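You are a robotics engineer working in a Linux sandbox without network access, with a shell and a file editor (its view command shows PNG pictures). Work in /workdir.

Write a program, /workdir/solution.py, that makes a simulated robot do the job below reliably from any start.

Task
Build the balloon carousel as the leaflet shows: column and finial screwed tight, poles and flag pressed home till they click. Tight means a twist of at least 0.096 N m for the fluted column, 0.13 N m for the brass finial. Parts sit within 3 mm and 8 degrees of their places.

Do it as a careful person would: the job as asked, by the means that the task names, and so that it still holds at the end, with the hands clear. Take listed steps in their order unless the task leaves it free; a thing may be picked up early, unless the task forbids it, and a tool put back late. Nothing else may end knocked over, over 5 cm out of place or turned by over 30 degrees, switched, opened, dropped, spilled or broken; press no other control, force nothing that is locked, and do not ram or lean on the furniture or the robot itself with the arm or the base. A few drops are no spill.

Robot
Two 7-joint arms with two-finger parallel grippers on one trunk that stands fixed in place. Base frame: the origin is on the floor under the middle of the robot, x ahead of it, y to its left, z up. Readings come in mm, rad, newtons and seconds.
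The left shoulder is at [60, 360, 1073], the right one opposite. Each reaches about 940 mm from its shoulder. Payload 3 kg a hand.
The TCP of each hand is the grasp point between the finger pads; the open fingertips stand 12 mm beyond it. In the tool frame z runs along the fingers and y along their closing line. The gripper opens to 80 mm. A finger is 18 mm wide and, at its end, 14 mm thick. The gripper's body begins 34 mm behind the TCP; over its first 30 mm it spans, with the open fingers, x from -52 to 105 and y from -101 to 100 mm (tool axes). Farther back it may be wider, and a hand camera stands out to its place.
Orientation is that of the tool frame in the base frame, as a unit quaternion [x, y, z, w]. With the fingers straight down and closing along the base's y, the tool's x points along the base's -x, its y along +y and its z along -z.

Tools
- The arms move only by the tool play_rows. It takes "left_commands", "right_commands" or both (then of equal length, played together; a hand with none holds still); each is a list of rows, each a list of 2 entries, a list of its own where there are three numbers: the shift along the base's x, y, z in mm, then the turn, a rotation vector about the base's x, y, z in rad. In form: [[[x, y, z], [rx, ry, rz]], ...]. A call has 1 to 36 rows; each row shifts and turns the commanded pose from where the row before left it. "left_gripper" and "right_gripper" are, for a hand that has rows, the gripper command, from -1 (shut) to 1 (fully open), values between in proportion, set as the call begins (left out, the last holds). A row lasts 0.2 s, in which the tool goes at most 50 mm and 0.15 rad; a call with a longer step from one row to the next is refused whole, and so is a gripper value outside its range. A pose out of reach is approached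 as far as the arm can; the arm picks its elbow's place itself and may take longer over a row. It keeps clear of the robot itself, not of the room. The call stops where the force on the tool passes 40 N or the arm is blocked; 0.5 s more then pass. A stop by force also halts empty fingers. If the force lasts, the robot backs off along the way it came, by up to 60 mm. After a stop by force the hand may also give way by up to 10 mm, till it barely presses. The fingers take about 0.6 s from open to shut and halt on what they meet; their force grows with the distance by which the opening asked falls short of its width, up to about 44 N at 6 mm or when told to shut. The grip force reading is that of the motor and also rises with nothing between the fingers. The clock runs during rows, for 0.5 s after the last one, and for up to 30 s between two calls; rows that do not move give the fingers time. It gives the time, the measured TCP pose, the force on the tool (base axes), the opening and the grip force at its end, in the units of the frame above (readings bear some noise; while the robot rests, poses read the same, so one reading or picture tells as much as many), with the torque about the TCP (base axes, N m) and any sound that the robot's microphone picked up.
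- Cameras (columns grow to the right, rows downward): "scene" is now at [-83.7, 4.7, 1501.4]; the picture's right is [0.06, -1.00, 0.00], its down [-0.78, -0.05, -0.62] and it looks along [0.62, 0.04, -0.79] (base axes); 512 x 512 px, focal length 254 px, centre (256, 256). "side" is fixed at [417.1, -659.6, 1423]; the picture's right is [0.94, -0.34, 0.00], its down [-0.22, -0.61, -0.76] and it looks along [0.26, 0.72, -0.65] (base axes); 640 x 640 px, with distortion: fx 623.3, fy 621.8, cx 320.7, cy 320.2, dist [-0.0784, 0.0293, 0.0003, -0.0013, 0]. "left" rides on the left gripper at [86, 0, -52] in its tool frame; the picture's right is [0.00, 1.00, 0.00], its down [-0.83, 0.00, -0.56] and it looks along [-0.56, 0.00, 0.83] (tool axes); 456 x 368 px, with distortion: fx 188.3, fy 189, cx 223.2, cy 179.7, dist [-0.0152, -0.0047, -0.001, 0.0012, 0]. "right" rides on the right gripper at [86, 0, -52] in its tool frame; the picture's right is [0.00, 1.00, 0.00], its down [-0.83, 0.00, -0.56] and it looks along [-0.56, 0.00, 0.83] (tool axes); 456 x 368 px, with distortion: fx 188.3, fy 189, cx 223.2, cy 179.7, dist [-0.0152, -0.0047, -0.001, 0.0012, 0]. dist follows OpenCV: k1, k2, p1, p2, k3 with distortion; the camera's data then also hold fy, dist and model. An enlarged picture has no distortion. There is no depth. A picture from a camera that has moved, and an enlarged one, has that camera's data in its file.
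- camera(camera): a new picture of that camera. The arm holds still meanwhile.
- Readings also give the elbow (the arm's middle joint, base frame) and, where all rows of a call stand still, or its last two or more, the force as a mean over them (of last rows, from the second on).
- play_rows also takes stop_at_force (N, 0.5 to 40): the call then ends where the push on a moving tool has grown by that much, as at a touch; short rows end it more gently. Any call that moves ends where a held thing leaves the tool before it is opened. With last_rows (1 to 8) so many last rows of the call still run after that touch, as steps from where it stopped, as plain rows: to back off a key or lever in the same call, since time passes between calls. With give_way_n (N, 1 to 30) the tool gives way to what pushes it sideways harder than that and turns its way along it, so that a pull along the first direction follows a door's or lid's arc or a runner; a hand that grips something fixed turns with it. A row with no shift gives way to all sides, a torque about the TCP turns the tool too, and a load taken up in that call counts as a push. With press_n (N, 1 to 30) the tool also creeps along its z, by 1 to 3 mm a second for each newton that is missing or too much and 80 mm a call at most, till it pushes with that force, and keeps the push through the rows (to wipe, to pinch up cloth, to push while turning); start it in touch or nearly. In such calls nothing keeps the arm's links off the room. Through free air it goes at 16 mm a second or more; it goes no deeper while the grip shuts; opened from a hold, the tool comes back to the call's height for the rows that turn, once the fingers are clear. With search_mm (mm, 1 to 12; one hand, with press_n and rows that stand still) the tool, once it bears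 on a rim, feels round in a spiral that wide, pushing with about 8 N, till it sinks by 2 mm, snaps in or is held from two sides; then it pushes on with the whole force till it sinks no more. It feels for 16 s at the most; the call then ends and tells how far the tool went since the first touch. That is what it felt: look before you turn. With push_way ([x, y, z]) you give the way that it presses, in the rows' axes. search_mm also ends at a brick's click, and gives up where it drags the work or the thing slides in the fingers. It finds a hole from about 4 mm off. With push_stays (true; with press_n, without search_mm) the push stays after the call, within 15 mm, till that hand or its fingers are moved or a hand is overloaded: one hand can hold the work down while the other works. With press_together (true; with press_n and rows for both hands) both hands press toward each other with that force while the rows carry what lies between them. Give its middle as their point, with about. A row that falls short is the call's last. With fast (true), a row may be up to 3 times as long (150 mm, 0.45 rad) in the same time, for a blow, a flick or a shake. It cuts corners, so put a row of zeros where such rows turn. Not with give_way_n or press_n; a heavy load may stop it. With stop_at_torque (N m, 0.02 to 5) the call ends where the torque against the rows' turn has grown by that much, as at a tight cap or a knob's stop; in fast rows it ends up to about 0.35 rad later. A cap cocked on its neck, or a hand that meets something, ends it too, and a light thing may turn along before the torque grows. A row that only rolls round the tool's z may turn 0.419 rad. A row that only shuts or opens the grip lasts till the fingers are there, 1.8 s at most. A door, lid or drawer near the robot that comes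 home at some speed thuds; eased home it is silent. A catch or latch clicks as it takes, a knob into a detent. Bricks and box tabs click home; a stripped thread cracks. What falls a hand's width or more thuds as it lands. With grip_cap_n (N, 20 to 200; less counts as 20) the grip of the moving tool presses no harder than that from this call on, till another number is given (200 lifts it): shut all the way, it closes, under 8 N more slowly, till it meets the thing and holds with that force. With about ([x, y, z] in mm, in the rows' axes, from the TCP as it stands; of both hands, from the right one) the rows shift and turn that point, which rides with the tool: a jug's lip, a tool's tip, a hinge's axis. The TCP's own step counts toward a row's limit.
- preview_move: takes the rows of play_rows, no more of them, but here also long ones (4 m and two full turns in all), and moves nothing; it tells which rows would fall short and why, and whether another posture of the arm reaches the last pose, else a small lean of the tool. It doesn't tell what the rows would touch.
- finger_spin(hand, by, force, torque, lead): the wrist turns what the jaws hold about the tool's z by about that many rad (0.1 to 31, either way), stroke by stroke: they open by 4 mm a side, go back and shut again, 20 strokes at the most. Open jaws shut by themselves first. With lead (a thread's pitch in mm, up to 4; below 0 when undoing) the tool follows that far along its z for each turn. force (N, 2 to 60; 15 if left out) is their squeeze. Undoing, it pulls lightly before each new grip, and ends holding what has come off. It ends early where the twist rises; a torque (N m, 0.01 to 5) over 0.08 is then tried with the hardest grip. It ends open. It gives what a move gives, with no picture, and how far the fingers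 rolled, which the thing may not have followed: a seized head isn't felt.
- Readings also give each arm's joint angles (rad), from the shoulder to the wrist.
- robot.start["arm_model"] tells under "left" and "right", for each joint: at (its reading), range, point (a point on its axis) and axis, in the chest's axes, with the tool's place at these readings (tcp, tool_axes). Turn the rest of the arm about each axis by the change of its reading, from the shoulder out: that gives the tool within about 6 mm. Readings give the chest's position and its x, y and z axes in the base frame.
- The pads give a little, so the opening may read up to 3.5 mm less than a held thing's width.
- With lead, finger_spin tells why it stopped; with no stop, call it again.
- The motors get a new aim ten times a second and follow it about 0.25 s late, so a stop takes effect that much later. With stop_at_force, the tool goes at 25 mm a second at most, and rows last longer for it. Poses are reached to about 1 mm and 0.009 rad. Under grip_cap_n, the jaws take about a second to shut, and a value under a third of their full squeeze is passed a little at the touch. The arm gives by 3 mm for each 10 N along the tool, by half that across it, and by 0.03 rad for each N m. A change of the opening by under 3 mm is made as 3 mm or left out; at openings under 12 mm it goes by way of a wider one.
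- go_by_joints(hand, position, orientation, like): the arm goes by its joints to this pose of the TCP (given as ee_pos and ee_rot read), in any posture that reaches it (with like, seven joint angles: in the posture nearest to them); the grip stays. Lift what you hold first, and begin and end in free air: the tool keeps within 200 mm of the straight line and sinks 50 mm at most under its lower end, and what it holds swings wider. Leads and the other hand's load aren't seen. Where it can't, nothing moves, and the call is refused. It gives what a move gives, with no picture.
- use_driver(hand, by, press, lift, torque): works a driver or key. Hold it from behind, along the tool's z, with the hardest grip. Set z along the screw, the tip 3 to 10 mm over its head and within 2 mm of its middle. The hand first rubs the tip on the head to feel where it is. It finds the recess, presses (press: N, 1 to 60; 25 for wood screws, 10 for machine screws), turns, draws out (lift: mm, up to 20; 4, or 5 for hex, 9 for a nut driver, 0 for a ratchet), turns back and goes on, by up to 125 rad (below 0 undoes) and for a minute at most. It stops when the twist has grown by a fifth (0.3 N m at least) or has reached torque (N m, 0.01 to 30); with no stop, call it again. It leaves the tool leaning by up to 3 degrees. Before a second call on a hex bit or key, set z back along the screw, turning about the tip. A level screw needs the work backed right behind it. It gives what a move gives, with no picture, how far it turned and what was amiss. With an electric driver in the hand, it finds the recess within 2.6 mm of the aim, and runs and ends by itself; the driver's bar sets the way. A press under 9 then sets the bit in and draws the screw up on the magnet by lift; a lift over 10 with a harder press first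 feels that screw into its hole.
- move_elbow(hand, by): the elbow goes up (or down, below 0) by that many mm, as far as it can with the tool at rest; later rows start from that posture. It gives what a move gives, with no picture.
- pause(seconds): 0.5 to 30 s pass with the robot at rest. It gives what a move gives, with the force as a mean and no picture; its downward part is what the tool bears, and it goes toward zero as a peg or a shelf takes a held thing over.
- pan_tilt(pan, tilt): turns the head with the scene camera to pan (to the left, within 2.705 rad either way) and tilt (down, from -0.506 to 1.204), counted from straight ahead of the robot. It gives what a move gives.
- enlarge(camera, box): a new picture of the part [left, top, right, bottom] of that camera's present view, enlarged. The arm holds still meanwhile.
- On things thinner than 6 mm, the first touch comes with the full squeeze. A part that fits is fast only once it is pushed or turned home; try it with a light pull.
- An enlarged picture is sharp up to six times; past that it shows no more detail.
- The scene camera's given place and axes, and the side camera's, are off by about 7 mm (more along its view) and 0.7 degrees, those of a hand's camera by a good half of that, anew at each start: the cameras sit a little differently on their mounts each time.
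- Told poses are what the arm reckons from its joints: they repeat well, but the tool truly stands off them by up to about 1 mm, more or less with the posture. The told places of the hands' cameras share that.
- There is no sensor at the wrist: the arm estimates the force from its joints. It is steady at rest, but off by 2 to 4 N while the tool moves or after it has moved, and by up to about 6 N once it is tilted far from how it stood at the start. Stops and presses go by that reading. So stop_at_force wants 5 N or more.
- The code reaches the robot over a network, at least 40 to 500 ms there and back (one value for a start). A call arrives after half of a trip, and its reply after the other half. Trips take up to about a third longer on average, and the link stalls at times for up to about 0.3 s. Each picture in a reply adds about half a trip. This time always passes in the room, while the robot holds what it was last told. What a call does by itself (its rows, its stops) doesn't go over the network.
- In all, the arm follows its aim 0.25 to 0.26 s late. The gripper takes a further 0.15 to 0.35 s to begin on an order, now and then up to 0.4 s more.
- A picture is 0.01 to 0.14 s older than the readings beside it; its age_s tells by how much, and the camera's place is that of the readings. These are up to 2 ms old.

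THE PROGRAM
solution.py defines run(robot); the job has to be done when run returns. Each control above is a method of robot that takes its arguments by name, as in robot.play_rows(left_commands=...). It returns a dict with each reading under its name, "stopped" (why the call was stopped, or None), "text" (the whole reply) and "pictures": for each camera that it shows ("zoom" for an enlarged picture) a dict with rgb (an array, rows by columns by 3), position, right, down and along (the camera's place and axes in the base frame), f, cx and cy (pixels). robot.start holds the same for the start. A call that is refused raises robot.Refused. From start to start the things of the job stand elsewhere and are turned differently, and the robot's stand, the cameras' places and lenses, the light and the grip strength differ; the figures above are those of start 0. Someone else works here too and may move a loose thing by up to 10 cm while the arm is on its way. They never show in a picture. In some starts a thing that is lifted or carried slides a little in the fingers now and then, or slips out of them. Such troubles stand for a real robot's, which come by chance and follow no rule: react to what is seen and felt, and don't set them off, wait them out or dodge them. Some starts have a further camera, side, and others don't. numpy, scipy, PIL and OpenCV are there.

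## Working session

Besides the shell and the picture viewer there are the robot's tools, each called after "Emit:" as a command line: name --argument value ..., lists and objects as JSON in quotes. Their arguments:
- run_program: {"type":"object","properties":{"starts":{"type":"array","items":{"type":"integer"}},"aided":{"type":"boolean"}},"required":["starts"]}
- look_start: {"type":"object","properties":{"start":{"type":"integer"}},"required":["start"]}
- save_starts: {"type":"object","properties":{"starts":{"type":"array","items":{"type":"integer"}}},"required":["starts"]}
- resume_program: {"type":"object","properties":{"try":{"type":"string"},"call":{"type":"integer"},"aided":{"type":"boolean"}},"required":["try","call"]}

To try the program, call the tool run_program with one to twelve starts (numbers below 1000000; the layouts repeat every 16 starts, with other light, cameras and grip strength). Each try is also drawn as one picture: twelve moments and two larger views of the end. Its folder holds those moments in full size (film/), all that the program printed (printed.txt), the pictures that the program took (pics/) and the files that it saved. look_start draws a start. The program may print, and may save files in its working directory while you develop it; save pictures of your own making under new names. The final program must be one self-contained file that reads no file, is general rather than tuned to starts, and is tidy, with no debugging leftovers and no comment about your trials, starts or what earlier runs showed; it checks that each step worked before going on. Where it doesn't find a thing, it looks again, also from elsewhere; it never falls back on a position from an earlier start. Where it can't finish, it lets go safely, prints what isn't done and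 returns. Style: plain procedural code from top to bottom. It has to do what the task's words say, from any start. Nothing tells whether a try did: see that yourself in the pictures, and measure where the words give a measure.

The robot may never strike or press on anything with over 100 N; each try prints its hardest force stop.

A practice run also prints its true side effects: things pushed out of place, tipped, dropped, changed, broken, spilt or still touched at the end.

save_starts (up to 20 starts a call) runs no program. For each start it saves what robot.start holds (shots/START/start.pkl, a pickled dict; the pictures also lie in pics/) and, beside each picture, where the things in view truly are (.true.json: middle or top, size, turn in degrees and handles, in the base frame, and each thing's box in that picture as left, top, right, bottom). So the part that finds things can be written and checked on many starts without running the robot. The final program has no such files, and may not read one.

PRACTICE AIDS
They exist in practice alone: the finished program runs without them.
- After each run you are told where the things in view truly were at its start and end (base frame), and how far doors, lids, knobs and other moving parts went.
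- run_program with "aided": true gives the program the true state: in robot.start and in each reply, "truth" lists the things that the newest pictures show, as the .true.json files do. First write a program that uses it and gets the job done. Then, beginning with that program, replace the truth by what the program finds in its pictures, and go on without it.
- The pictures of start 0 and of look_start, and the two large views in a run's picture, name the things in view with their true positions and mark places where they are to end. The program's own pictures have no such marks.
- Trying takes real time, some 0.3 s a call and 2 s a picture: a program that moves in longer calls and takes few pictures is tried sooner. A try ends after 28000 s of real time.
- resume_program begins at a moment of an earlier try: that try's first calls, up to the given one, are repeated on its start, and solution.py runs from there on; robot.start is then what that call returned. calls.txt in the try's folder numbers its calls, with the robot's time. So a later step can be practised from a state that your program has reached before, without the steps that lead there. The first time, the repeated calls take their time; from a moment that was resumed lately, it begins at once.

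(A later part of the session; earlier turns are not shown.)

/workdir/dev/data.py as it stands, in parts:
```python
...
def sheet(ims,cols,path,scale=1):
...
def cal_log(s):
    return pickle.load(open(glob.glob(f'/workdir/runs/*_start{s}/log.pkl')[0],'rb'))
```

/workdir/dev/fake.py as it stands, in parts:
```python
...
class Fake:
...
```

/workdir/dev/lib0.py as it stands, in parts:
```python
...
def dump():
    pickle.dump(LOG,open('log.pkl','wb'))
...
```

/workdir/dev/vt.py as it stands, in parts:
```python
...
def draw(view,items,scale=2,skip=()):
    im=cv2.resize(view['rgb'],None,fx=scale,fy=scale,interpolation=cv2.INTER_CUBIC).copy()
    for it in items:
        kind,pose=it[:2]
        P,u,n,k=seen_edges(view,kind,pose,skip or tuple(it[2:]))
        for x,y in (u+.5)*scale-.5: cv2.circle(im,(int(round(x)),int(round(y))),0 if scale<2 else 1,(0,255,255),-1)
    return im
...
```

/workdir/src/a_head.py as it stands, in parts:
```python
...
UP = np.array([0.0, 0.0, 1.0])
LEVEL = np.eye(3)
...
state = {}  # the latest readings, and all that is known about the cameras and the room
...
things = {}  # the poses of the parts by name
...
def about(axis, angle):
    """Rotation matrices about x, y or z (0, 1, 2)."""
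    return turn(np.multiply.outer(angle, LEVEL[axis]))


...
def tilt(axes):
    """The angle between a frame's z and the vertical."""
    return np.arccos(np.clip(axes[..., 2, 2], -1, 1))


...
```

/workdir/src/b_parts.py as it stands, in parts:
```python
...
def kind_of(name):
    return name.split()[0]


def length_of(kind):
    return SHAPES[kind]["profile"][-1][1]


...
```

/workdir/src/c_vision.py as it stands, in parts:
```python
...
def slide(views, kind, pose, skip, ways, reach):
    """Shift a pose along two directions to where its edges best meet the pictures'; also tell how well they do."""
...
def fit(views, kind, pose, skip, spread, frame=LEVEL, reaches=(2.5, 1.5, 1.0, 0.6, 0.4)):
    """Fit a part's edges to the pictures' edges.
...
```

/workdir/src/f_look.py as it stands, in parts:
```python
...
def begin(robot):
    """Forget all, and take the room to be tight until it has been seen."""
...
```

```bash
cd /workdir && cat src/e_arms.py src/f_look.py
```

```text
# ---------------------------------------------------------------- the arms

def read_arms(start):
    chest = (np.array(start["chest position"]), np.array(start["chest axes"]).T)
    for hand in HANDS:
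        model = {key: np.array(value, float) for key, value in start["arm_model"][hand].items()}
        arms[hand] = dict(at=model["at"], range=model["range"], point=place_points(chest, model["point"]),
                          axis=unit(model["axis"] @ chest[1].T),
                          tool=compose(chest, (model["tcp"], turn(turn_vector(model["tool_axes"].T)))))


def arm_chain(hand, joints):
    """For many sets of joint angles: the tool's poses, and a point on each joint's axis and that axis."""
    arm = arms[hand]
    link, points, axes = (np.zeros((len(joints), 3)), np.tile(LEVEL, (len(joints), 1, 1))), [], []
    for point, axis, angle in zip(arm["point"], arm["axis"], (joints - arm["at"]).T):
        points.append(link[0] + link[1] @ point)
        axes.append(link[1] @ axis)
        turned = link[1] @ turn(np.outer(angle, axis))
        link = (points[-1] - turned @ point, turned)
    return compose(link, arm["tool"]), np.stack(points, 1), np.stack(axes, 1)


def solve_joints(hand, poses, joints):
    """Joint angles that reach the poses, sought from the given ones with the elbow's swivel kept; and which do."""
    low, high = arms[hand]["range"].T + [[0.08], [-0.08]]
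    low[3] = 0.6
    joints, active = joints.copy(), np.arange(len(joints))
    for _ in range(25):
        tool, points, axes = arm_chain(hand, joints[active])
        miss = np.concatenate([(poses[0][active] - tool[0]) / 300,
                               turn_vector(poses[1][active] @ tool[1].transpose(0, 2, 1))], 1)
        slopes = np.concatenate([np.cross(axes, tool[0][:, None] - points) / 300, axes], 2)
        slopes[:, 2] = 0
        step = (slopes @ np.linalg.solve(slopes.transpose(0, 2, 1) @ slopes + 1e-3 * np.eye(6), miss[..., None]))[..., 0]
        joints[active] += step / np.maximum(1, np.abs(step[:, :6]).max(1, keepdims=True) / 0.4)
        joints[:, :6] = np.clip(joints[:, :6], low[:6], high[:6])
        active = active[np.abs(miss).max(1) > 1e-3]
        if not len(active):
            break
    middle = (low[6] + high[6]) / 2
    joints[:, 6] = wrap(joints[:, 6] - middle) + middle
    reached = (joints[:, 6] > low[6]) & (joints[:, 6] < high[6])
    reached[active] = False
    return joints, reached


def arm_balls(tool, points, axes):
    """An arm from its shoulder to its flange as balls, for many postures."""
    shoulder, upper, elbow, wrist = (points[:, joint] for joint in (0, 2, 3, 5))
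    hinge, side, fingers = axes[:, 3], axes[:, 5], tool[1][:, :, 2]
    back = axes[:, 4] * np.sign((axes[:, 4] * (elbow - wrist)).sum(1, keepdims=True))
    balls = [(shoulder + 0.7 * (upper - shoulder), 65), (elbow + 52 * hinge, 65), (elbow - 52 * hinge, 65),
             (wrist + 330 * back, 62), (wrist + 260 * back, 60), (wrist + 180 * back + 45 * side, 50),
             (wrist + 95 * back + 75 * side, 48), (wrist + 80 * side, 56), (wrist - 5 * side, 54),
             (tool[0] - 245 * fingers, 50), (tool[0] - 200 * fingers, 50), (tool[0] - 140 * fingers, 52)]
    return np.stack([np.column_stack([centre, np.full(len(centre), radius)]) for centre, radius in balls], 1)


def obstacles(hand, near, reach, skip):
    """The parts, the leaflets and the other arm as balls, as far as they are within reach of some places."""
    other = HANDS[1 - HANDS.index(hand)]
    chain = arm_chain(other, joints_of(other)[None])
    gripper = place_points(chain[0], np.array([[0, -65, -65], [0, 0, -65], [0, 65, -65], [85, 0, -65], [0, 0, -15]]))[0]
    balls = [balls_at(kind_of(name), pose) for name, pose in things.items() if name not in skip]
    balls = np.concatenate(balls + [state["sheet"], arm_balls(*chain)[0] + [0, 0, 0, 15],
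                                    np.column_stack([gripper, np.full(5, 68)])])
    return balls[cKDTree(near.reshape(-1, 3)).query(balls[:, :3])[0] < reach + balls[:, 3]]


def ball_gap(balls, others):
    """For each set of balls, the least gap to other balls and to the wall."""
    gap = state["wall"] - (balls[..., 1] + balls[..., 3]).max(1)
    for ball in balls.transpose(1, 0, 2) if len(others) else ():
        gap = np.minimum(gap, (cdist(ball[:, :3], others[:, :3]) - others[:, 3]).min(1) - ball[:, 3])
    return gap


def hand_gap(hand, tool, opening, skip=()):
    """For many poses of the tool, the least gap between the hand and anything else."""
    boxes = hand_boxes(opening)
    corners = place_points(tool, np.concatenate([grid(*zip(low, high)) for low, high in boxes]))
    over = corners[..., 2] - state["table"] - on_map(state["heights"], corners)
    gap = np.minimum(2 * over.min(1), state["wall"] - corners[..., 1].max(1))
    balls = obstacles(hand, tool[0], 185, skip).astype(np.float32)
    if len(balls):
        local = ((balls[:, :3] - tool[0][:, None]) @ tool[1]).astype(np.float32)
        for low, high in boxes.astype(np.float32):
            outside = local - np.clip(local, low, high)
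            gap = np.minimum(gap, (np.sqrt(np.einsum("nmi,nmi->nm", outside, outside)) - balls[:, 3]).min(1))
    return gap


def arm_gap(hand, joints, skip=()):
    """For many postures, the least gap between the arm and anything else, less a margin."""
    balls = arm_balls(*arm_chain(hand, joints))
    over = (balls[..., 2] - balls[..., 3]).min(1) - state["table"] - 30
    return np.minimum(ball_gap(balls, obstacles(hand, balls[..., :3], 110, skip)), over) - 6


def load_gap(hand, tool, load):
    """For many poses of the tool, the least gap between the part that it holds and anything else."""
    balls = balls_at(kind_of(load["name"]), compose(tool, load["pose"]))
    over = balls[..., 2] - balls[..., 3] - state["table"] - on_map(state["heights"], balls[..., :3])
    return np.minimum(ball_gap(balls, obstacles(hand, balls[..., :3], 50, [load["name"]])), over.min(1))


def rank_postures(hand, tool, opening, skip=(), least=2.0):
    """For many poses of the tool, the best posture of the arm and its cost, which is infinite where there is none."""
    gap = hand_gap(hand, tool, opening, skip)
    shoulder = arms[hand]["point"][0]
    free = np.flatnonzero((gap > least) & (np.linalg.norm(tool[0] - shoulder, axis=1) < 1000))
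    best, costs = np.zeros((len(gap), 7)), np.full(len(gap), np.inf)
    for swivel in (0.0, -0.5, 0.5, -1.0) if len(free) else ():
        seeds = np.tile([0, 0.5, swivel, 1.7, 0, 1.0, 0], (len(free), 1))
        bearing = np.arctan2(*(tool[0][free] - shoulder)[:, 1::-1].T)
        seeds[:, 0] = bearing * arms[hand]["axis"][0, 2] - 0.7 * swivel
        joints, reached = solve_joints(hand, (tool[0][free], tool[1][free]), seeds)
        room = np.minimum(arm_gap(hand, joints, skip), 40)
        slack = np.abs(joints[..., None] - arms[hand]["range"]).min((1, 2))
        cost = (0.3 * abs(swivel) + 5 / np.maximum(room, 0.1) + 5 / np.minimum(gap[free], 25)
                + 3 * np.maximum(0.5 - slack, 0) + 3 * np.maximum(0.9 - joints[:, 3], 0)
                + 5 * np.maximum(0.4 - joints[:, 5], 0) + 0.3 * np.maximum(np.abs(joints[:, 4]) - 1, 0)
                + np.abs(joints - joints_of(hand)) @ [0, 0, 0.2, 0, 0, 0, 0.04])
        better = reached & (room > 0) & (cost < costs[free])
        best[free[better]], costs[free[better]] = joints[better], cost[better]
    return best, costs


def cheapest(costs, count):
    return [choice for choice in np.argsort(costs)[:count] if np.isfinite(costs[choice])]


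def between(start, end):
    """Postures on the straight way between two, at short steps."""
    return np.linspace(start, end, 2 + int(np.abs((end - start) * [1, 1, 1, 1, 0.5, 0.5, 0.3]).max() / 0.012))


def route(hand, goal, opening, load):
    """Postures that lead up, across and down again to a goal without touching anything; None if there are none."""
    skip = [load["name"]] if load else []

    def gaps(joints):
        tool = arm_chain(hand, joints)[0]
        gap = np.minimum(hand_gap(hand, tool, opening, skip), arm_gap(hand, joints, skip) + 12)
        return np.minimum(gap, load_gap(hand, tool, load)) if load else gap

    lifts = np.array([0, 20, 45, 75, 110, 150, 200, 260])
    ladders = []
    for end in (joints_of(hand), goal):
        ends = np.tile(end, (len(lifts), 1))
        place, axes = arm_chain(hand, ends)[0]
        inward = unit((arms[hand]["point"][0] - place) * [1, 1, 0]) * np.maximum(lifts - 110, 0)[:, None] * 0.5
        rungs = solve_joints(hand, (place + np.outer(lifts, UP) + inward, axes), ends)[0]
        rungs[:, 6] = end[6] + wrap(rungs[:, 6] - end[6])
        gap = gaps(rungs)
        usable = np.logical_and.accumulate(gap > min(gap[0] - 3, 5))
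        ladders.append([(lift, rung) for lift, rung, good in zip(lifts, rungs, usable) if good])
    ways = sorted(((up + down + 500 * bend, start, end, bend) for up, start in ladders[0] for down, end in ladders[1]
                   for bend in (0, 0.2)), key=lambda way: way[0])
    for margin in (18, 8, 3):
        for _, start, end, bend in ways:
            way = [start, (start + end) / 2 + bend * np.eye(7)[0], end] if bend else [start, end]
            path = np.concatenate([between(*leg) for leg in zip(way, way[1:])])[::2]
            place = arm_chain(hand, path)[0][0]
            high = load or np.linalg.norm((place[0] - place[-1])[:2]) < 70 or place[:, 2].min() > state["table"] + 185
            if (high or margin < 8) and gaps(path[::5]).min() > margin and gaps(path).min() > margin:
                return [joints_of(hand), *way, goal]
    return None


# ---------------------------------------------------------------- moving

STILL = [[0.0, 0.0, 0.0], [0.0, 0.0, 0.0]]


def note(reply):
    state["reading"] = reply
    return reply


def tool_pose(hand):
    reading = state["reading"]
    return np.array(reading[f"{hand}_ee_pos"]), Rotation.from_quat(reading[f"{hand}_ee_rot"]).as_matrix()


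def joints_of(hand):
    return np.array(state["reading"][f"{hand}_joint angles"])


def opening_of(hand):
    return state["reading"][f"{hand}_opening"]


def play(robot, hand, rows, **options):
    return note(robot.play_rows(**{f"{hand}_commands": np.asarray(rows, float).tolist()}, **options))


def grip(robot, hand, opening, **options):
    """Drive the jaws to an opening, and tell the one that they come to."""
    play(robot, hand, [STILL], **{f"{hand}_gripper": float(np.clip(opening / 40 - 1, -1, 1))}, **options)
    return opening_of(hand)


def shift(robot, hand, way, swing=(0, 0, 0), step=20, **options):
    """Shift and turn the tool along a straight line."""
    count = int(np.clip(np.ceil(max(np.linalg.norm(way) / step, np.linalg.norm(swing) / 0.12)), 1, 36))
    return play(robot, hand, [[np.divide(way, count), np.divide(swing, count)]] * count, **options)


def move(robot, hand, pose, **options):
    place, axes = tool_pose(hand)
    return shift(robot, hand, pose[0] - place, turn_vector(pose[1] @ axes.T), **options)


def go_by_joints(robot, hand, joints):
    place, axes = arm_chain(hand, joints[None])[0]
    return note(robot.go_by_joints(hand=hand, position=place[0].tolist(), like=joints.tolist(),
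                                   orientation=Rotation.from_matrix(axes[0]).as_quat().tolist()))


def sweep(robot, hand, start, end):
    """Follow the straight way between two postures gently, by rows."""
    place, axes = arm_chain(hand, between(start, end))[0]
    steps = np.maximum(np.linalg.norm(np.diff(place, axis=0), axis=1) / 30,
                       np.linalg.norm(turn_vector(axes[1:] @ axes[:-1].transpose(0, 2, 1)), axis=1) / 0.1)
    gone = np.r_[0, np.cumsum(steps)]
    picks = np.minimum(np.searchsorted(gone, np.linspace(0, gone[-1], 2 + int(gone[-1]))[1:]), len(gone) - 1)
    now = tool_pose(hand)
    place, axes = np.concatenate([[now[0]], place[picks]]), np.concatenate([[now[1]], axes[picks]])
    return play(robot, hand, np.stack([np.diff(place, axis=0), turn_vector(axes[1:] @ axes[:-1].transpose(0, 2, 1))], 1))


def travel(robot, hand, way, load=None):
    """Take an arm along a route."""
    for leg, (start, end) in enumerate(zip(way, way[1:])):
        gentle = bool(load) or leg in (0, len(way) - 2)
        size = np.abs(end - start) * ([1.2, 1.2, 1.2, 1.2, 1.2, 1.2, 0.8] if gentle else [1, 1, 1, 1, 0.6, 0.6, 0.3])
        stops = np.linspace(start, end, 2 + int(size.max()))
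        for first, last in zip(stops, stops[1:]) if size.max() > 0.002 else ():
            reply = sweep(robot, hand, first, last) if gentle else go_by_joints(robot, hand, last)
            if not reply["stopped"] and np.abs(joints_of(hand) - last).max() > 0.15:
                reply = go_by_joints(robot, hand, last)
            if reply["stopped"]:
                raise Setback(reply["stopped"])


def reach_one(robot, hand, tool, extra=0.0):
    """Bring an empty hand to the handiest of many poses; tells whether it can reach one."""
    joints, costs = rank_postures(hand, tool, opening_of(hand), least=8)
    for choice in cheapest(costs + extra, 8):
        way = route(hand, joints[choice], opening_of(hand), None)
        if way:
            travel(robot, hand, way)
            return True
    return False


def park(robot, hand):
    """Take an arm back from the table, out of the other one's way."""
    places = grid([400, 460, 520, 580], [160, 210, 260, 320, 380], [1160])
    extra = (places[:, 0] - 1.5 * places[:, 1]) / 150
    places[:, 1] *= np.sign(arms[hand]["point"][0, 1])
    if tool_pose(hand)[0][2] < 1150:
        reach_one(robot, hand, (places, np.tile(FINGERS_DOWN, (len(places), 1, 1))), extra)


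def take_turn(robot, hand):
    park(robot, HANDS[1 - HANDS.index(hand)])


# ---------------------------------------------------------------- looking

# the hand, its place, and how far to the left (in pixels) its pictures are aimed
VIEWPOINTS = (("right", (580, -300, 1080), 0), ("right", (620, -110, 1080), -20),
              ("left", (600, 170, 1080), 55), ("left", (620, 20, 1080), 25))
ZOOM_HEIGHT = 373 / 456


def enlarge(robot, hand, centre, half):
    """An enlarged view from a hand's camera, of a box given by its middle and half its width."""
    frame = np.array(state["lens"][hand]["rgb"].shape[1::-1])
    half = np.minimum(np.array([half, half * ZOOM_HEIGHT]), frame / 2)
    centre = np.clip(centre, half, frame - half)
    reply = robot.enlarge(camera=hand, box=[int(edge) for edge in (*(centre - half), *(centre + half))])
    return make_view(hand, reply["pictures"]["zoom"], opening_of(hand))


def snap(robot, hand, points, margin):
    """An enlarged view that shows some points with a margin round them."""
    lens = state["lens"][hand]
    wide = dict(hand=hand, told=compose(tool_pose(hand), (CAMERA_AT, CAMERA_AXES)), f=lens["f"],
                centre=np.array([lens["cx"], lens["cy"]]))
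    pixels, depth = project(wide, points)
    margin = margin * lens["f"] / depth[:, None]
    low, high = (pixels - margin).min(0), (pixels + margin).max(0)
    return enlarge(robot, hand, (low + high) / 2, max(34, *((high - low) / [2.2, 2.2 * ZOOM_HEIGHT])))


def snap_part(robot, hand, name, pose, margin):
    balls = balls_at(kind_of(name), pose)
    return snap(robot, hand, balls[:, :3], balls[:, 3:] + margin)


def aim_camera(robot, hand, point, distance, bearing, lean):
    """Point a hand's camera at a place, from about the given tool heading and lean of the view."""
    off = grid(np.arange(-3, 4) * 0.25, [-0.4, -0.2, 0, 0.2, 0.4], [0, 35, 80])
    axes = about(2, bearing + off[:, 0]) @ about(1, np.arcsin(-CAMERA_AXES[0, 2]) - lean - off[:, 1]) @ FINGERS_DOWN
    eye = point - (axes @ CAMERA_AXES[:, 2]) * (distance + off[:, 2:])
    return reach_one(robot, hand, (eye - axes @ CAMERA_AT, axes), np.abs(off) @ [2, 2, 0.015])


def survey(robot):
    """Pictures of the whole table from four places."""
    views = []
    for hand, place, aside in VIEWPOINTS:
        take_turn(robot, hand)
        grip(robot, hand, 80)
        places = place + np.outer(np.arange(3), [15, -25 * np.sign(place[1]), 0])
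        if reach_one(robot, hand, (places, np.tile(FINGERS_DOWN, (3, 1, 1))), np.arange(3)):
            for row in (110, 205):
                for column in (-66, 66):
                    views.append(enlarge(robot, hand, (state["lens"][hand]["cx"] + aside + column, row), 70))
    return views


def circle_base(robot):
    """Pictures of the base from several sides, by both hands."""
    views = []
    for hand, side in (("left", 1), ("right", -1)):
        take_turn(robot, hand)
        for bearing, lean in ((0.9, 0.6), (-0.3, 0.85), (-1.4, 0.5), (-2.6, 0.45), (-3.3, 0.1)):
            if aim_camera(robot, hand, things["base"][0] + 40 * UP, 240, side * bearing, lean):
                views.append(snap_part(robot, hand, "base", things["base"], 16))
    return views


def begin(robot):
    """Forget all, and take the room to be tight until it has been seen."""
    note(robot.start)
    read_arms(robot.start)
    things.clear()
    seats.clear()
    blank = np.zeros((len(MAP_X), len(MAP_Y)))
    balls = arm_balls(*arm_chain("left", joints_of("left")[None]))[0]
    state.update(offset={hand: np.zeros(6) for hand in HANDS}, lens=robot.start["pictures"], table=0.0, boards=blank,
                 heights=blank, sheet=np.zeros((0, 4)), wall=(balls[:, 1] + balls[:, 3]).max() + 12)
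```

```bash
cd /workdir && for f in dev/build.py dev/vt.py dev/fake.py dev/data.py dev/t_find.py dev/t_bundle.py dev/x_close.py dev/t_cal.py dev/t_crop.py; do echo "#### $f"; cat $f; done; ls /tmp/*.pkl; ls runs
```

```text
#### dev/build.py
import sys,glob
dev=sys.argv[1:]
s=''.join(open(f).read() for f in sorted(glob.glob('/workdir/src/[a-y]_*.py')))
for f in dev: s+='\n\n'+open(f).read()
open('/workdir/solution.py','w').write(s); compile(s,'s','exec'); print(len(s.splitlines()),'lines')
#### dev/vt.py
import sys,pickle,time; sys.path.insert(0,'/workdir/dev')
from data import *
import glob
for f in sorted(glob.glob('/workdir/src/[a-y]_*.py')): exec(compile(open(f).read(),f,'exec'))
np.set_printoptions(suppress=True,linewidth=200,precision=2)
if 'ground' not in globals():
    def ground(p): return np.full(len(p),720.)
state.update(offset={h:np.zeros(6) for h in HANDS},white={h:np.array([135.,135,135]) for h in HANDS},table=720.)
def draw(view,items,scale=2,skip=()):
    im=cv2.resize(view['rgb'],None,fx=scale,fy=scale,interpolation=cv2.INTER_CUBIC).copy()
    for it in items:
        kind,pose=it[:2]
        P,u,n,k=seen_edges(view,kind,pose,skip or tuple(it[2:]))
        for x,y in (u+.5)*scale-.5: cv2.circle(im,(int(round(x)),int(round(y))),0 if scale<2 else 1,(0,255,255),-1)
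    return im
def logview(run,name):
    for e in pickle.load(open(f'/workdir/runs/{run}/log.pkl','rb')):
        if e['name']==name:
            v=make_view(e['hand'],e['pic'],e['read'][e['hand']+'_opening']); v['read']=e['read']; return v
def toolpose(r,h): return np.array(r[h+'_ee_pos']),Rotation.from_quat(r[h+'_ee_rot']).as_matrix()
TN={'base':'carousel base','canopy':'striped canopy','column':'fluted column','pole':'brass pole','balloon':'little balloon','finial':'brass finial','flag':'little flag'}
def err(T,name,pose):
    k=kind_of(name); c=pose[0]+pose[1][:,2]*length_of(k)/2
    if k=='flag': c=c+pose[1][:,0]*6.5
    t=min([t for t in T if t['name']==TN[k]],key=lambda t:np.linalg.norm(t['centre']-c))
    return c-t['centre'],t
#### dev/fake.py
exec(open('/workdir/dev/vt.py').read())
# a kinematic stand-in for the robot, to check plans without the simulator
class Fake:
    def __init__(s,start): s.start=start; s.r=dict(start); s.n=0; s.say=True
    def set(s,h,q):
        p,R=arm_chain(h,q[None])[0]; s.r=dict(s.r); s.r[h+'_joint angles']=q; s.r[h+'_ee_pos']=p[0]; s.r[h+'_ee_rot']=Rotation.from_matrix(R[0]).as_quat(); return s.r
    def go_by_joints(s,hand,position,orientation,like):
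        if s.say: print('  gbj',hand,np.round(position),np.round(like,2))
        return s.set(hand,np.array(like))
    def play_rows(s,**k):
        h='left' if 'left_commands' in k else 'right'; rows=np.array(k[h+'_commands']); q=joints_of(h)[None]; p,R=tool_pose(h)
        for d,w in rows: p=p+d; R=turn(w)@R; q=solve_joints(h,(p[None],R[None]),q)[0]
        if s.say and rows.any(): print('  rows',h,len(rows),p.round())
        if h+'_gripper' in k: s.r=dict(s.r); s.r[h+'_opening']=40*(k[h+'_gripper']+1)
        return s.set(h,q[0])
def load_cal(s):
    cal=pickle.load(open('/tmp/cal.pkl','rb')); D=cal_log(s); r=Fake(dict(D['start'],pictures=None)); begin(r); state['white']={}
    for h in HANDS: b,state['offset'][h],state['white'][h]=cal[s,h]
    things['base']=((cal[s,'left'][0][0]+b[0])/2,b[1]); state['table']=things['base'][0][2]
    return r,D['V'],D['C'],truths(s)
#### dev/data.py
import pickle,glob,numpy as np
def survey_log(s):
    L=pickle.load(open(glob.glob(f'/workdir/runs/01[45]_start{s}/log.pkl')[0],'rb'))
    import json
    th={}
    for f in sorted(glob.glob(f'/workdir/shots/{s%16}/pics/*.true.json')):
        for t in json.load(open(f))['things']: th[(t['name'],round(t['centre'][0]/8),round(t['centre'][1]/8))]=t
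    out=list(th.values())
    for t in L[-1]['things']:
        if all(np.linalg.norm(np.array(t['centre'])-o['centre'])>4 for o in out): out.append(t)
    return L[:-1],out,L[-1]['start']
def sheet(ims,cols,path,scale=1):
    import cv2
    h=max(i.shape[0] for i in ims); w=max(i.shape[1] for i in ims)
    M=np.zeros((h*((len(ims)+cols-1)//cols),w*cols,3),np.uint8)
    for k,i in enumerate(ims):
        if i.ndim==2: i=np.stack([i]*3,-1)
        M[k//cols*h:k//cols*h+i.shape[0],k%cols*w:k%cols*w+i.shape[1]]=np.clip(i,0,255)
    if scale!=1: M=cv2.resize(M,None,fx=scale,fy=scale,interpolation=cv2.INTER_AREA if scale<1 else cv2.INTER_CUBIC)
    cv2.imwrite(path,M[...,::-1])
def truths(s):
    return survey_log(16+s%16)[1]
def cal_log(s):
    return pickle.load(open(glob.glob(f'/workdir/runs/*_start{s}/log.pkl')[0],'rb'))
#### dev/t_find.py
exec(open('/workdir/dev/fake.py').read())
ims=[]
for s in map(int,sys.argv[1:]):
    r,V,C,T=load_cal(s); t00=time.time(); map_room(V); line=''
    for name in ('canopy',)+BALLOONS+('column',)+POLES+('finial','flag'):
        t0=time.time()
        f=search(V,name,table_spots(4,150 if name=='column' else 64))
        if not f: print('  NONE',name); continue
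        things[name]=f[0][0]; e,t=err(T,name,f[0][0])
        tl=np.degrees(tilt(f[0][0][1])); line+=f' {f[0][1]:.2f}'
        if np.abs(e).max()>3 or abs(tl-t['tilt'])>6 or f[0][1]<0.4 or len(f)>1: print('  ',name,e,'tilt',round(tl),t['tilt'],np.array([x[1] for x in f]),round(time.time()-t0,1))
    map_room(V); print(s,line,round(time.time()-t00))
    im2=np.zeros(state['heights'].shape+(3,)); im2[...,0]=state['boards']*12; im2[...,2]=state['heights']*4
    for i in (im2,): i[((state['back']-400)/4).astype(int),np.arange(len(MAP_Y))]=255; i[int((state['front']-400)/4)]=255; i[:,int((state['wall']+640)/4)]=255
    ims+=[im2]
    pickle.dump((dict(things),{k:v for k,v in state.items() if k!='lens'}),open(f'/tmp/found{s}.pkl','wb'))
sheet(ims,4,f'/tmp/m1_{sys.argv[1]}.png',1.1)
#### dev/t_bundle.py
exec(open('/workdir/dev/fake.py').read())
from scipy.sparse import lil_matrix
cal=pickle.load(open('/tmp/cal.pkl','rb'))
G=[]
prof=np.array(SHAPES['base']['profile'],float)[:,:2]
for s in range(32,40):
    D=cal_log(s); begin(Fake(dict(D['start'],pictures=None)))
    for h in HANDS:
        b,o,w=cal[s,h]; state['offset'][h]=o; state['white']={h:w}; things['base']=b
        M=[]
        for v in views_of([v for v in D['C']+D['V'] if v['hand']==h],b[0]+42*UP):
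            p,sup=fit([v],'base',b,['base'],[5,5,5,.02,.02,.05],reaches=(2,1,.6))
            m=match_edges(v,'base',p,['base'],0.9)
            P=(m['points']-p[0])@p[1]; r=np.hypot(P[:,0],P[:,1])
            d=np.linalg.norm(P[:,None,:2]-SOCKETS[:,:2],axis=2); ds=d.min(1); near=SOCKETS[d.argmin(1)]
            lab=np.linalg.norm(np.stack([r,P[:,2]],1)[:,None]-prof,axis=2).argmin(1)
            out=P*[1,1,0]/r[:,None]; cen=0*P
            for k,rr in ((13,7.4),(14,3.3)):
                i=(np.abs(ds-rr)<.3)&(np.abs(P[:,2]-42.4)<.5); lab[i]=k; out[i]=unit((P[i]-near[i])*[1,1,0]); cen[i]=unit(near[i])
            wt=m['sure']*np.exp(-(m['miss']/(3*m['grain']))**2)/m['grain']*np.sqrt(8/max(len(P),200))/m['scale']
            M.append(dict(view={k:v[k] for k in ('told','f','centre','hand')},P=P,lab=lab,out=out,cen=cen,n=m['normals'],aim=m['aim'],w=wt,close=v['f']>500))
        G.append((s,h,b,o,M))
def res(x,g):
    sh=x[:30].reshape(15,2); R,fs,cx,cy=x[30:34]; y=x[34:]
    out=[]
    for m in g[4]:
        P=m['P']+m['out']*sh[m['lab'],:1]+UP*sh[m['lab'],1:]+m['cen']*R
        v=dict(m['view']); v['f']=v['f']*(1+fs/1000); v['centre']=v['centre']+[cx,cy]
        px=project(v,place_points((y[:3],about(2,y[3]/100)),P),y[4:]*[1,1,1,.01,.01,.01])[0]
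        out.append(((px*m['n']).sum(1)-m['aim'])*m['w'])
    return np.concatenate(out+[y[4:]/[2.5,2.5,6,.7,.7,.7]])
for free in ('shape','shape+f'):
    Y=[np.r_[g[2][0],100*heading(g[2][1]),g[3]*[1,1,1,100,100,100]] for g in G]; S=np.zeros(34)
    pr=np.r_[np.full(30,1/2.),1/2.,1e3 if free=='shape' else 1/30.,1e3 if free=='shape' else 1/2.,1e3 if free=='shape' else 1/2.]; pr[17]=100
    for it in range(3):
        n=34+10*len(G); H=np.zeros((n,n)); b=np.zeros(n); H[:34,:34]=np.diag(pr**2); b[:34]=-pr**2*S; tot=0
        for k,g in enumerate(G):
            x=np.r_[S,Y[k]]; r=res(x,g); tot+=r@r
            J=np.stack([(res(x+1e-3*e,g)-r)/1e-3 for e in np.eye(44)],1); ix=np.r_[0:34,34+10*k:44+10*k]
            H[np.ix_(ix,ix)]+=J.T@J; b[ix]-=J.T@r
        d=np.linalg.solve(H,b); S+=d[:34]; Y=[y+d[34+10*k:44+10*k] for k,y in enumerate(Y)]
    sd=np.sqrt(np.diag(np.linalg.inv(H)))
    print(free,tot,'R,f,cx,cy',S[30:],sd[30:34])
    for k in range(15):
        if sd[2*k]<1: print('  ',k,prof[k] if k<13 else '',S[2*k:2*k+2],sd[2*k:2*k+2])
    print(' mean offsets',np.mean(Y,0)[4:],np.std(Y,0)[4:],'table',np.mean(Y,0)[2],np.std(Y,0)[2],'sd',sd[38:44])
#### dev/x_close.py
import pickle,time
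TN={'base':'carousel base','canopy':'striped canopy','column':'fluted column','pole':'brass pole','balloon':'little balloon','finial':'brass finial','flag':'little flag'}
def run(robot):
    begin(robot)
    V=survey(robot)
    keep=lambda V:[{k:v[k] for k in ('hand','rgb','f','told','opening','centre','tool')} for v in V]
    state['white']={h:balance_white([v for v in V if v['hand']==h]) for h in HANDS}
    f=search(V,'base',grid(np.arange(500,950,10),np.arange(-400,450,10),np.arange(640,860,15)))
    things['base']=f[0][0]; state['table']=f[0][0][0][2]; map_room(V)
    H=state['heights']; state['heights']=H*0+160
    C=circle_base(robot)
    B={h:calibrate(C+V,h) for h in HANDS}; things['base']=B['left']; state['table']=720; map_room(V); state['heights']=state['boards']*1.3+10
    T={}
    for h in HANDS+('scene',):
        for t in robot.camera(camera=h)['truth']: T[(t['name'],round(t['centre'][0]/9),round(t['centre'][1]/9))]=t
    for t in robot.start['truth']: T[(t['name'],round(t['centre'][0]/9),round(t['centre'][1]/9))]=t
    n=0
    for k in TN:
        for t in T.values():
            if t['name']==TN[k] and k!='base':
                n+=1; things[f'{k} {n}']=(np.array([*t['centre'][:2],t['foot_top_z'][0]]),LEVEL)
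    out=[]; seen={}
    for name,p in list(things.items()):
        k=kind_of(name); seen[k]=seen.get(k,0)+1
        if k=='base' or (k in('pole',) and seen[k]>1) or (k=='balloon' and p[0][0]>800): continue
        h='right' if k in('pole','balloon') else 'left'; take_turn(robot,h)
        c=p[0]+UP*(length_of(k)/2 if k!='flag' else 6)
        for b,l in ((0,1.15),(1.3,0.75),(-1.3,1.0),(-3.0 if h=='left' else 3.0,0.2)):
            if k=='balloon' and seen[k]>1 and b!=0: continue
            if aim_camera(robot,h,c,{'canopy':170,'pole':170,'column':190}.get(k,135),b,l):
                out.append((name,c,keep([snap(robot,h,c[None],length_of(k)/2+10 if k!='canopy' else 66)])[0]))
    pickle.dump(dict(V=keep(V),C=keep(C),out=out,B=B,offset=state['offset'],white=state['white'],start={k:v for k,v in robot.start.items() if k!='pictures'}),open('log.pkl','wb'))
    print(len(out))
#### dev/t_cal.py
exec(open('/workdir/dev/fake.py').read())
out={}
for s in map(int,sys.argv[1:]):
    D=cal_log(s); T=truths(s); V,C=D['V'],D['C']; t0=time.time()
    begin(Fake(dict(D['start'],pictures=None)))
    state['white']={h:balance_white([v for v in V if v['hand']==h]) for h in HANDS}
    f=search(V,'base',grid(np.arange(500,950,10),np.arange(-400,450,10),np.arange(640,860,15)))
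    things['base']=f[0][0]
    for h in HANDS:
        b=calibrate(C+V,h)
        print(s,h,'base',round(f[0][1],2),err(T,'base',b)[0],state['offset'][h]*[1,1,1,1e3,1e3,1e3],round(time.time()-t0,1))
        o=[]
        for v in views_of(C+V,b[0]+42*UP):
            if v['hand']!=h: continue
            p,sup=fit([v],'base',b,['base'],[3,3,.05,.001,.001,.05]); o.append([np.linalg.norm((p[0]-b[0])[:2]),sup])
        print('    ',np.array(o).T[0],np.array(o).T[1])
        out[s,h]=(b,state['offset'][h].copy(),state['white'][h])
pickle.dump(out,open('/tmp/cal.pkl','wb'))
#### dev/t_crop.py
exec(open('/workdir/dev/fake.py').read())
ims=[]
for arg in sys.argv[1:]:
    s,kind,col=arg.split(':'); r,V,C,T=load_cal(int(s))
    c=np.array([t for t in T if t['name']==TN[kind]][0]['centre']); row=[]
    for v in views_of(V,c)[-4:]:
        u=project(v,c)[0]; k=v['f']/project(v,c)[1]
        A=np.array([[1,0,0],[0,1,0.]])*4/k; A[:,2]=100-u*4/k
        im=cv2.warpAffine(v['rgb'],A,(200,200),flags=cv2.INTER_CUBIC); m=cv2.warpAffine(colour_mask(v,col).astype(np.uint8)*255,A,(200,200))
        row.append(np.concatenate([im,np.stack([m]*3,-1)[:,25:175]],1))
    ims+=row+[row[0]*0]*(4-len(row))
sheet(ims,4,'/tmp/m2.png',1)
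/tmp/cal.pkl
/tmp/found32.pkl
/tmp/found33.pkl
/tmp/found34.pkl
/tmp/found35.pkl
/tmp/found36.pkl
/tmp/found37.pkl
/tmp/found38.pkl
/tmp/found39.pkl
/tmp/items.pkl
002_start0
003_start0
004_start0
005_start10
006_start10
007_start10
008_start10
009_start10
010_start10
011_start10
012_start10
013_start0
014_start16
014_start17
014_start18
014_start19
014_start20
014_start21
014_start22
014_start23
014_start24
014_start25
014_start26
014_start27
015_start28
015_start29
015_start30
015_start31
016_start32
016_start33
016_start34
016_start35
016_start36
016_start37
016_start38
016_start39
017_start42
017_start43
```

```bash
cd /workdir && cat > dev/t_close.py <<'EOF'
exec(open('/workdir/dev/fake.py').read())
def load_close(s):
    D=cal_log(s); r=Fake(dict(D['start'],pictures=None)); begin(r)
    state['white']=D['white']; state['offset']=D['offset']; state['table']=720.; things['base']=D['B']['left']
    return D
if __name__=='__main__':
  for s in (42,43):
    D=load_close(s)
    print([(n,v['hand'],round(v['f'])) for n,c,v in D['out']])
    sheet([v['rgb'] for n,c,v in D['out']],6,f'/tmp/c{s}.png',0.7)
EOF
python3 dev/t_close.py
```

```text
[('canopy 1', 'left', 517), ('canopy 1', 'left', 517), ('canopy 1', 'left', 517), ('canopy 1', 'left', 517), ('column 2', 'left', 478), ('column 2', 'left', 484), ('column 2', 'left', 482), ('column 2', 'left', 482), ('pole 3', 'right', 461), ('pole 3', 'right', 461), ('pole 3', 'right', 463), ('pole 3', 'right', 463), ('balloon 7', 'right', 738), ('balloon 7', 'right', 732), ('balloon 7', 'right', 738), ('balloon 7', 'right', 738), ('balloon 8', 'right', 738), ('balloon 9', 'right', 738), ('balloon 10', 'right', 744), ('finial 11', 'left', 1254), ('finial 11', 'left', 1262), ('finial 11', 'left', 1098), ('finial 11', 'left', 1098),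 ('flag 12', 'left', 974), ('flag 12', 'left', 963), ('flag 12', 'left', 963), ('flag 12', 'left', 963)]
[('canopy 1', 'left', 527), ('canopy 1', 'left', 526), ('canopy 1', 'left', 526), ('canopy 1', 'left', 526), ('column 2', 'left', 490), ('column 2', 'left', 487), ('column 2', 'left', 487), ('column 2', 'left', 487), ('pole 3', 'right', 484), ('pole 3', 'right', 481), ('pole 3', 'right', 481), ('pole 3', 'right', 481), ('balloon 8', 'right', 778), ('balloon 9', 'right', 778), ('balloon 10', 'right', 785), ('finial 11', 'left', 1133), ('finial 11', 'left', 1133), ('finial 11', 'left', 1128), ('finial 11', 'left', 1128), ('flag 12', 'left', 1232), ('flag 12', 'left', 1254), ('flag 12', 'left', 1243), ('flag 12', 'left', 1232)]
```

View /tmp/c42.png

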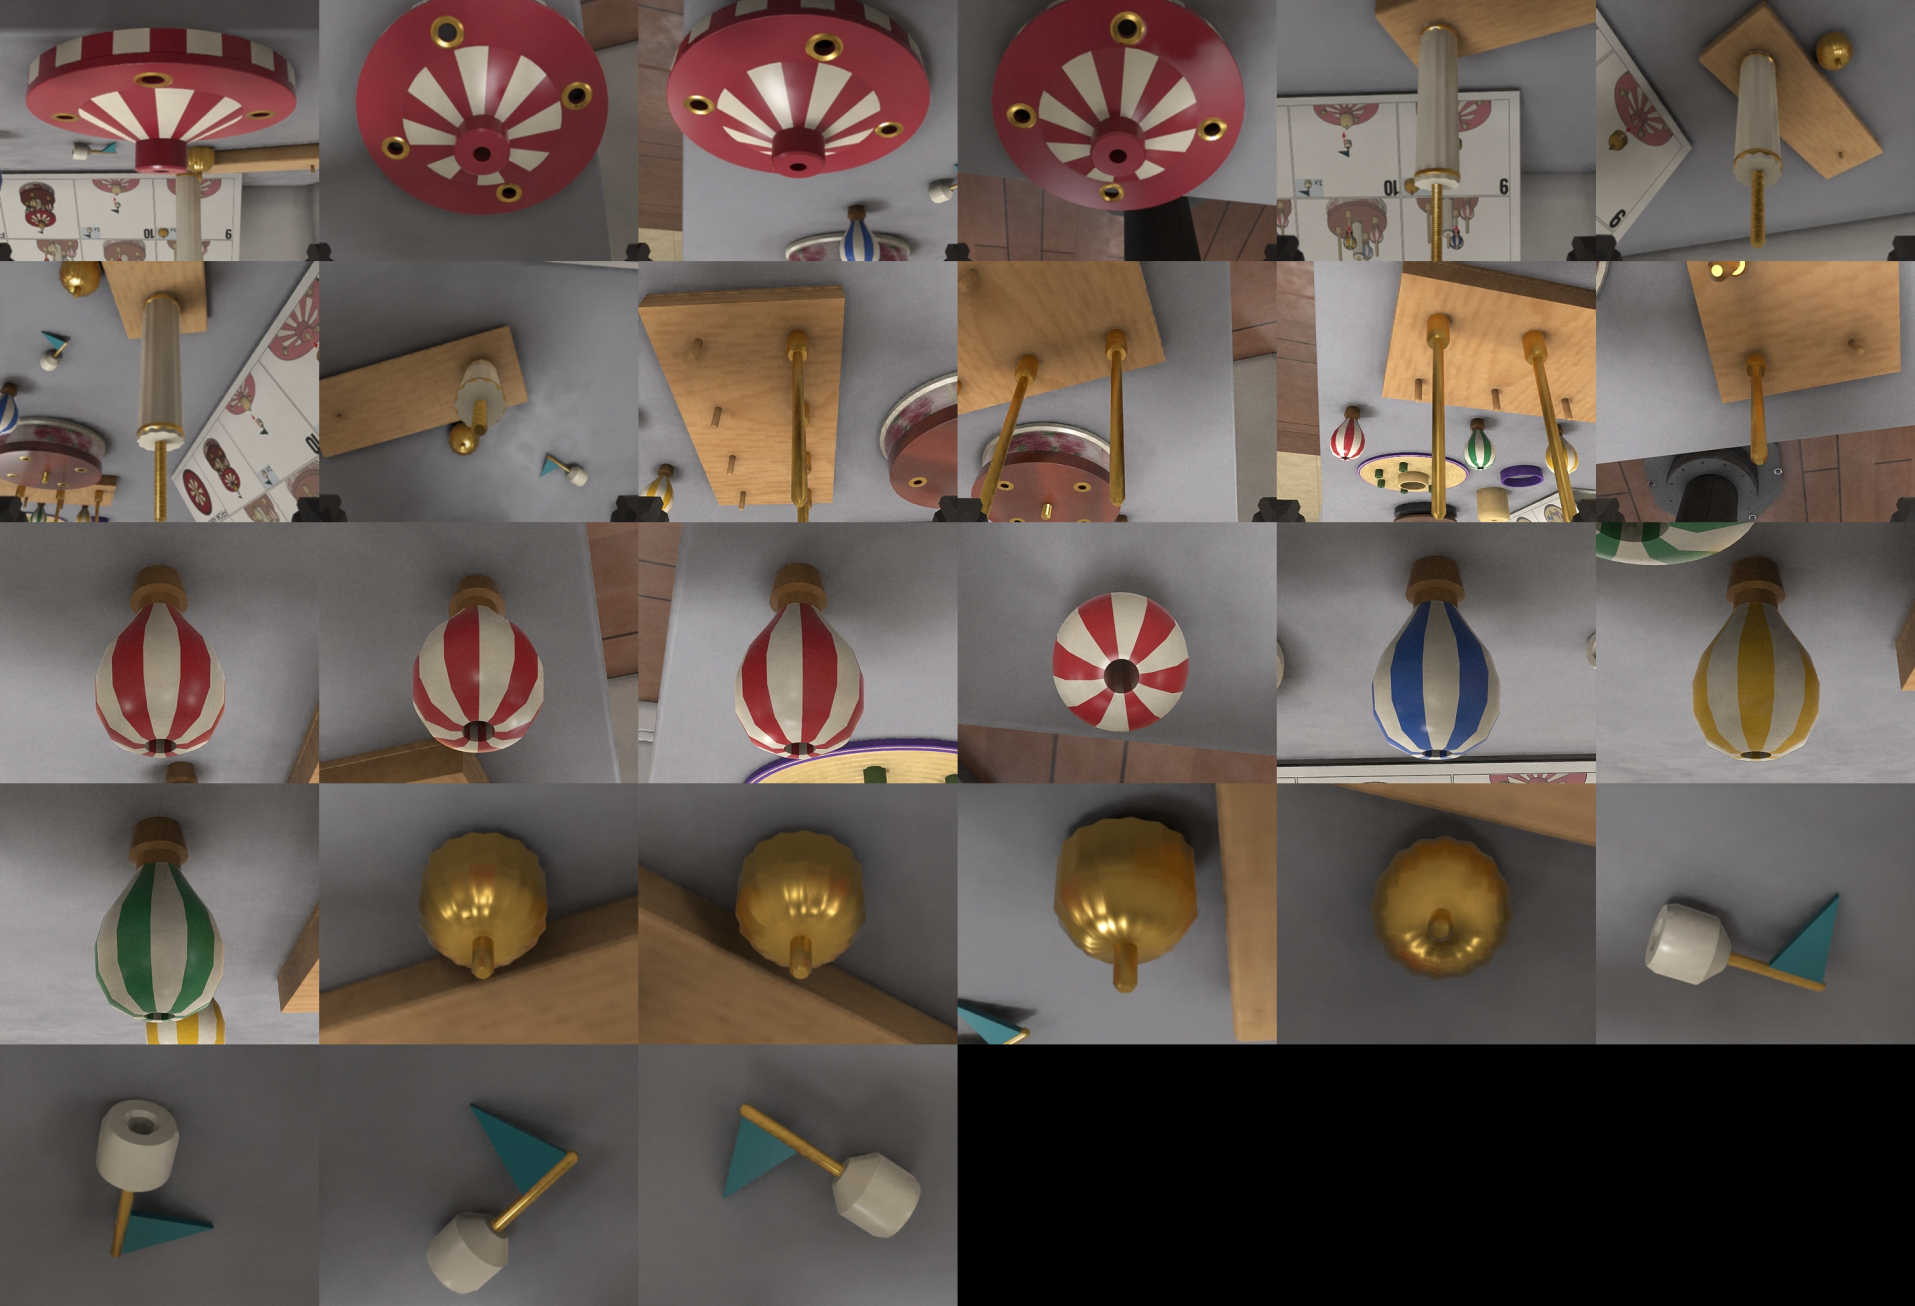

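View /tmp/c43.png

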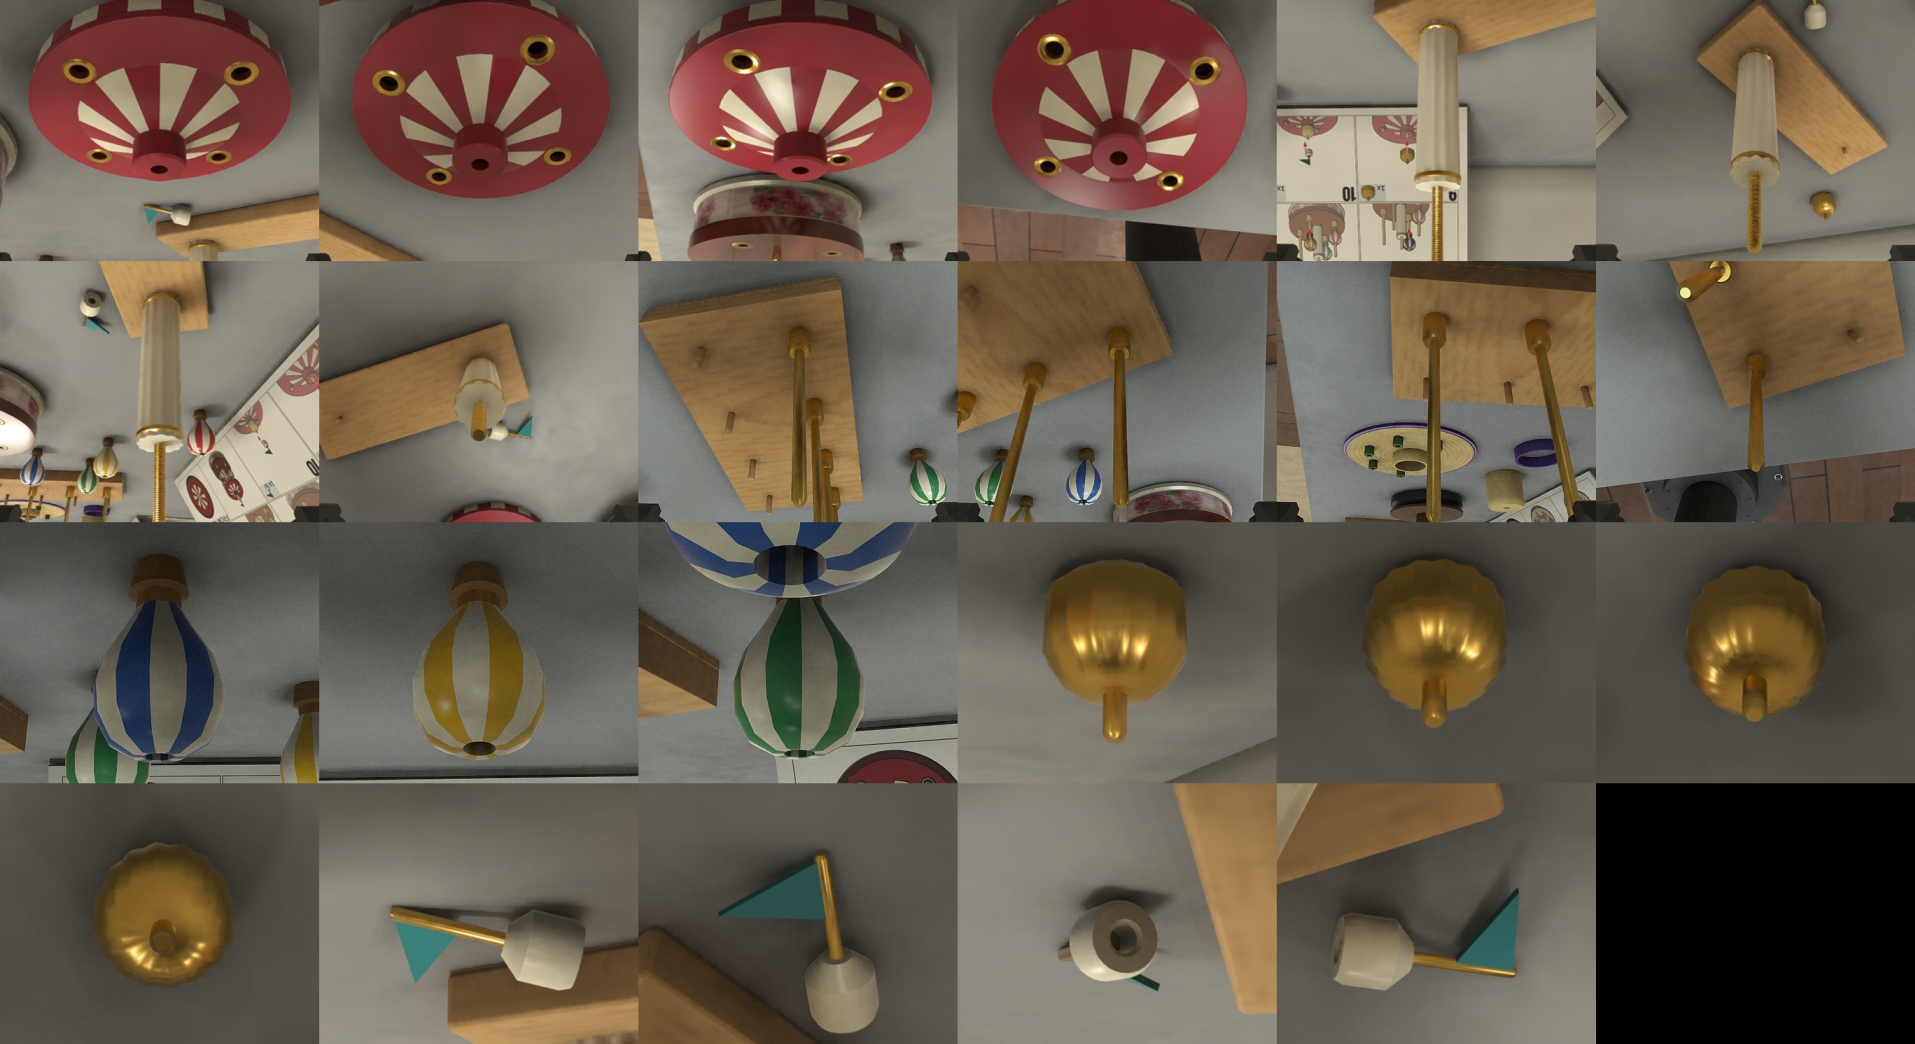

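```bash
cd /workdir && cat > dev/t_over.py <<'EOF'
__name__='x'
exec(open('/workdir/dev/t_close.py').read())
kinds=sys.argv[1].split(',')
ims=[]; P={}
for s in (42,43):
    D=load_close(s); groups={}
    for n,c,v in D['out']: groups.setdefault(n,(c,[]))[1].append(v)
    for n,(c,vs) in groups.items():
        k=kind_of(n)
        if k not in kinds: continue
        if k=='flag':
            best=None
            for a in np.arange(0,6.28,0.3):
              for sp in (-1.4,1.4,-2.2,2.2):
                R=about(2,a)@about(1,1.65)@about(2,sp); p=(np.r_[c[:2],727]-R@[5,0,18],R)
                p,sc=slide(vs,k,p,[n],LEVEL[:2],6)
                if best is None or sc>best[1]: best=(p,sc)
            p,sup=fit(vs,k,best[0],[n],[4,4,4,.2,.2,.4],reaches=(3,3,2,2,1.5,1,.6,.6))
        else:
            p=(c-UP*length_of(k)/2,LEVEL)
            if k=='canopy': p=max((slide(vs,k,(p[0],about(2,a)),[n],LEVEL[:2],2) for a in np.arange(0,1.57,.04)),key=lambda t:t[1])[0]
            p,sup=fit(vs,k,p,[n],[3,3,.1,.001,.001,.1])
        print(s,n,p[0],(p[0]+p[1][:,2]*length_of(k)/2-c),np.degrees(tilt(p[1])).round(1),round(sup,2))
        P[s,n]=p
        ims+=[draw(v,[(k,p,n)],1.5 if 1 else 2) for v in vs[:3]]
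sheet(ims[:int(sys.argv[2])],3,'/tmp/o.png',1)
pickle.dump(P,open(f'/tmp/P_{sys.argv[1]}.pkl','wb'))
EOF
sed -i 's/0 if scale<2 else 1/0 if scale<1.4 else 1/' dev/vt.py; python3 dev/t_over.py canopy 6
```

```text
42 canopy 1 [576.08 173.81 720.02] [ 0.08 -0.19  0.02] 0.0 0.28
43 canopy 1 [602.   178.9  719.99] [-0.    0.9  -0.01] 0.0 0.31
```

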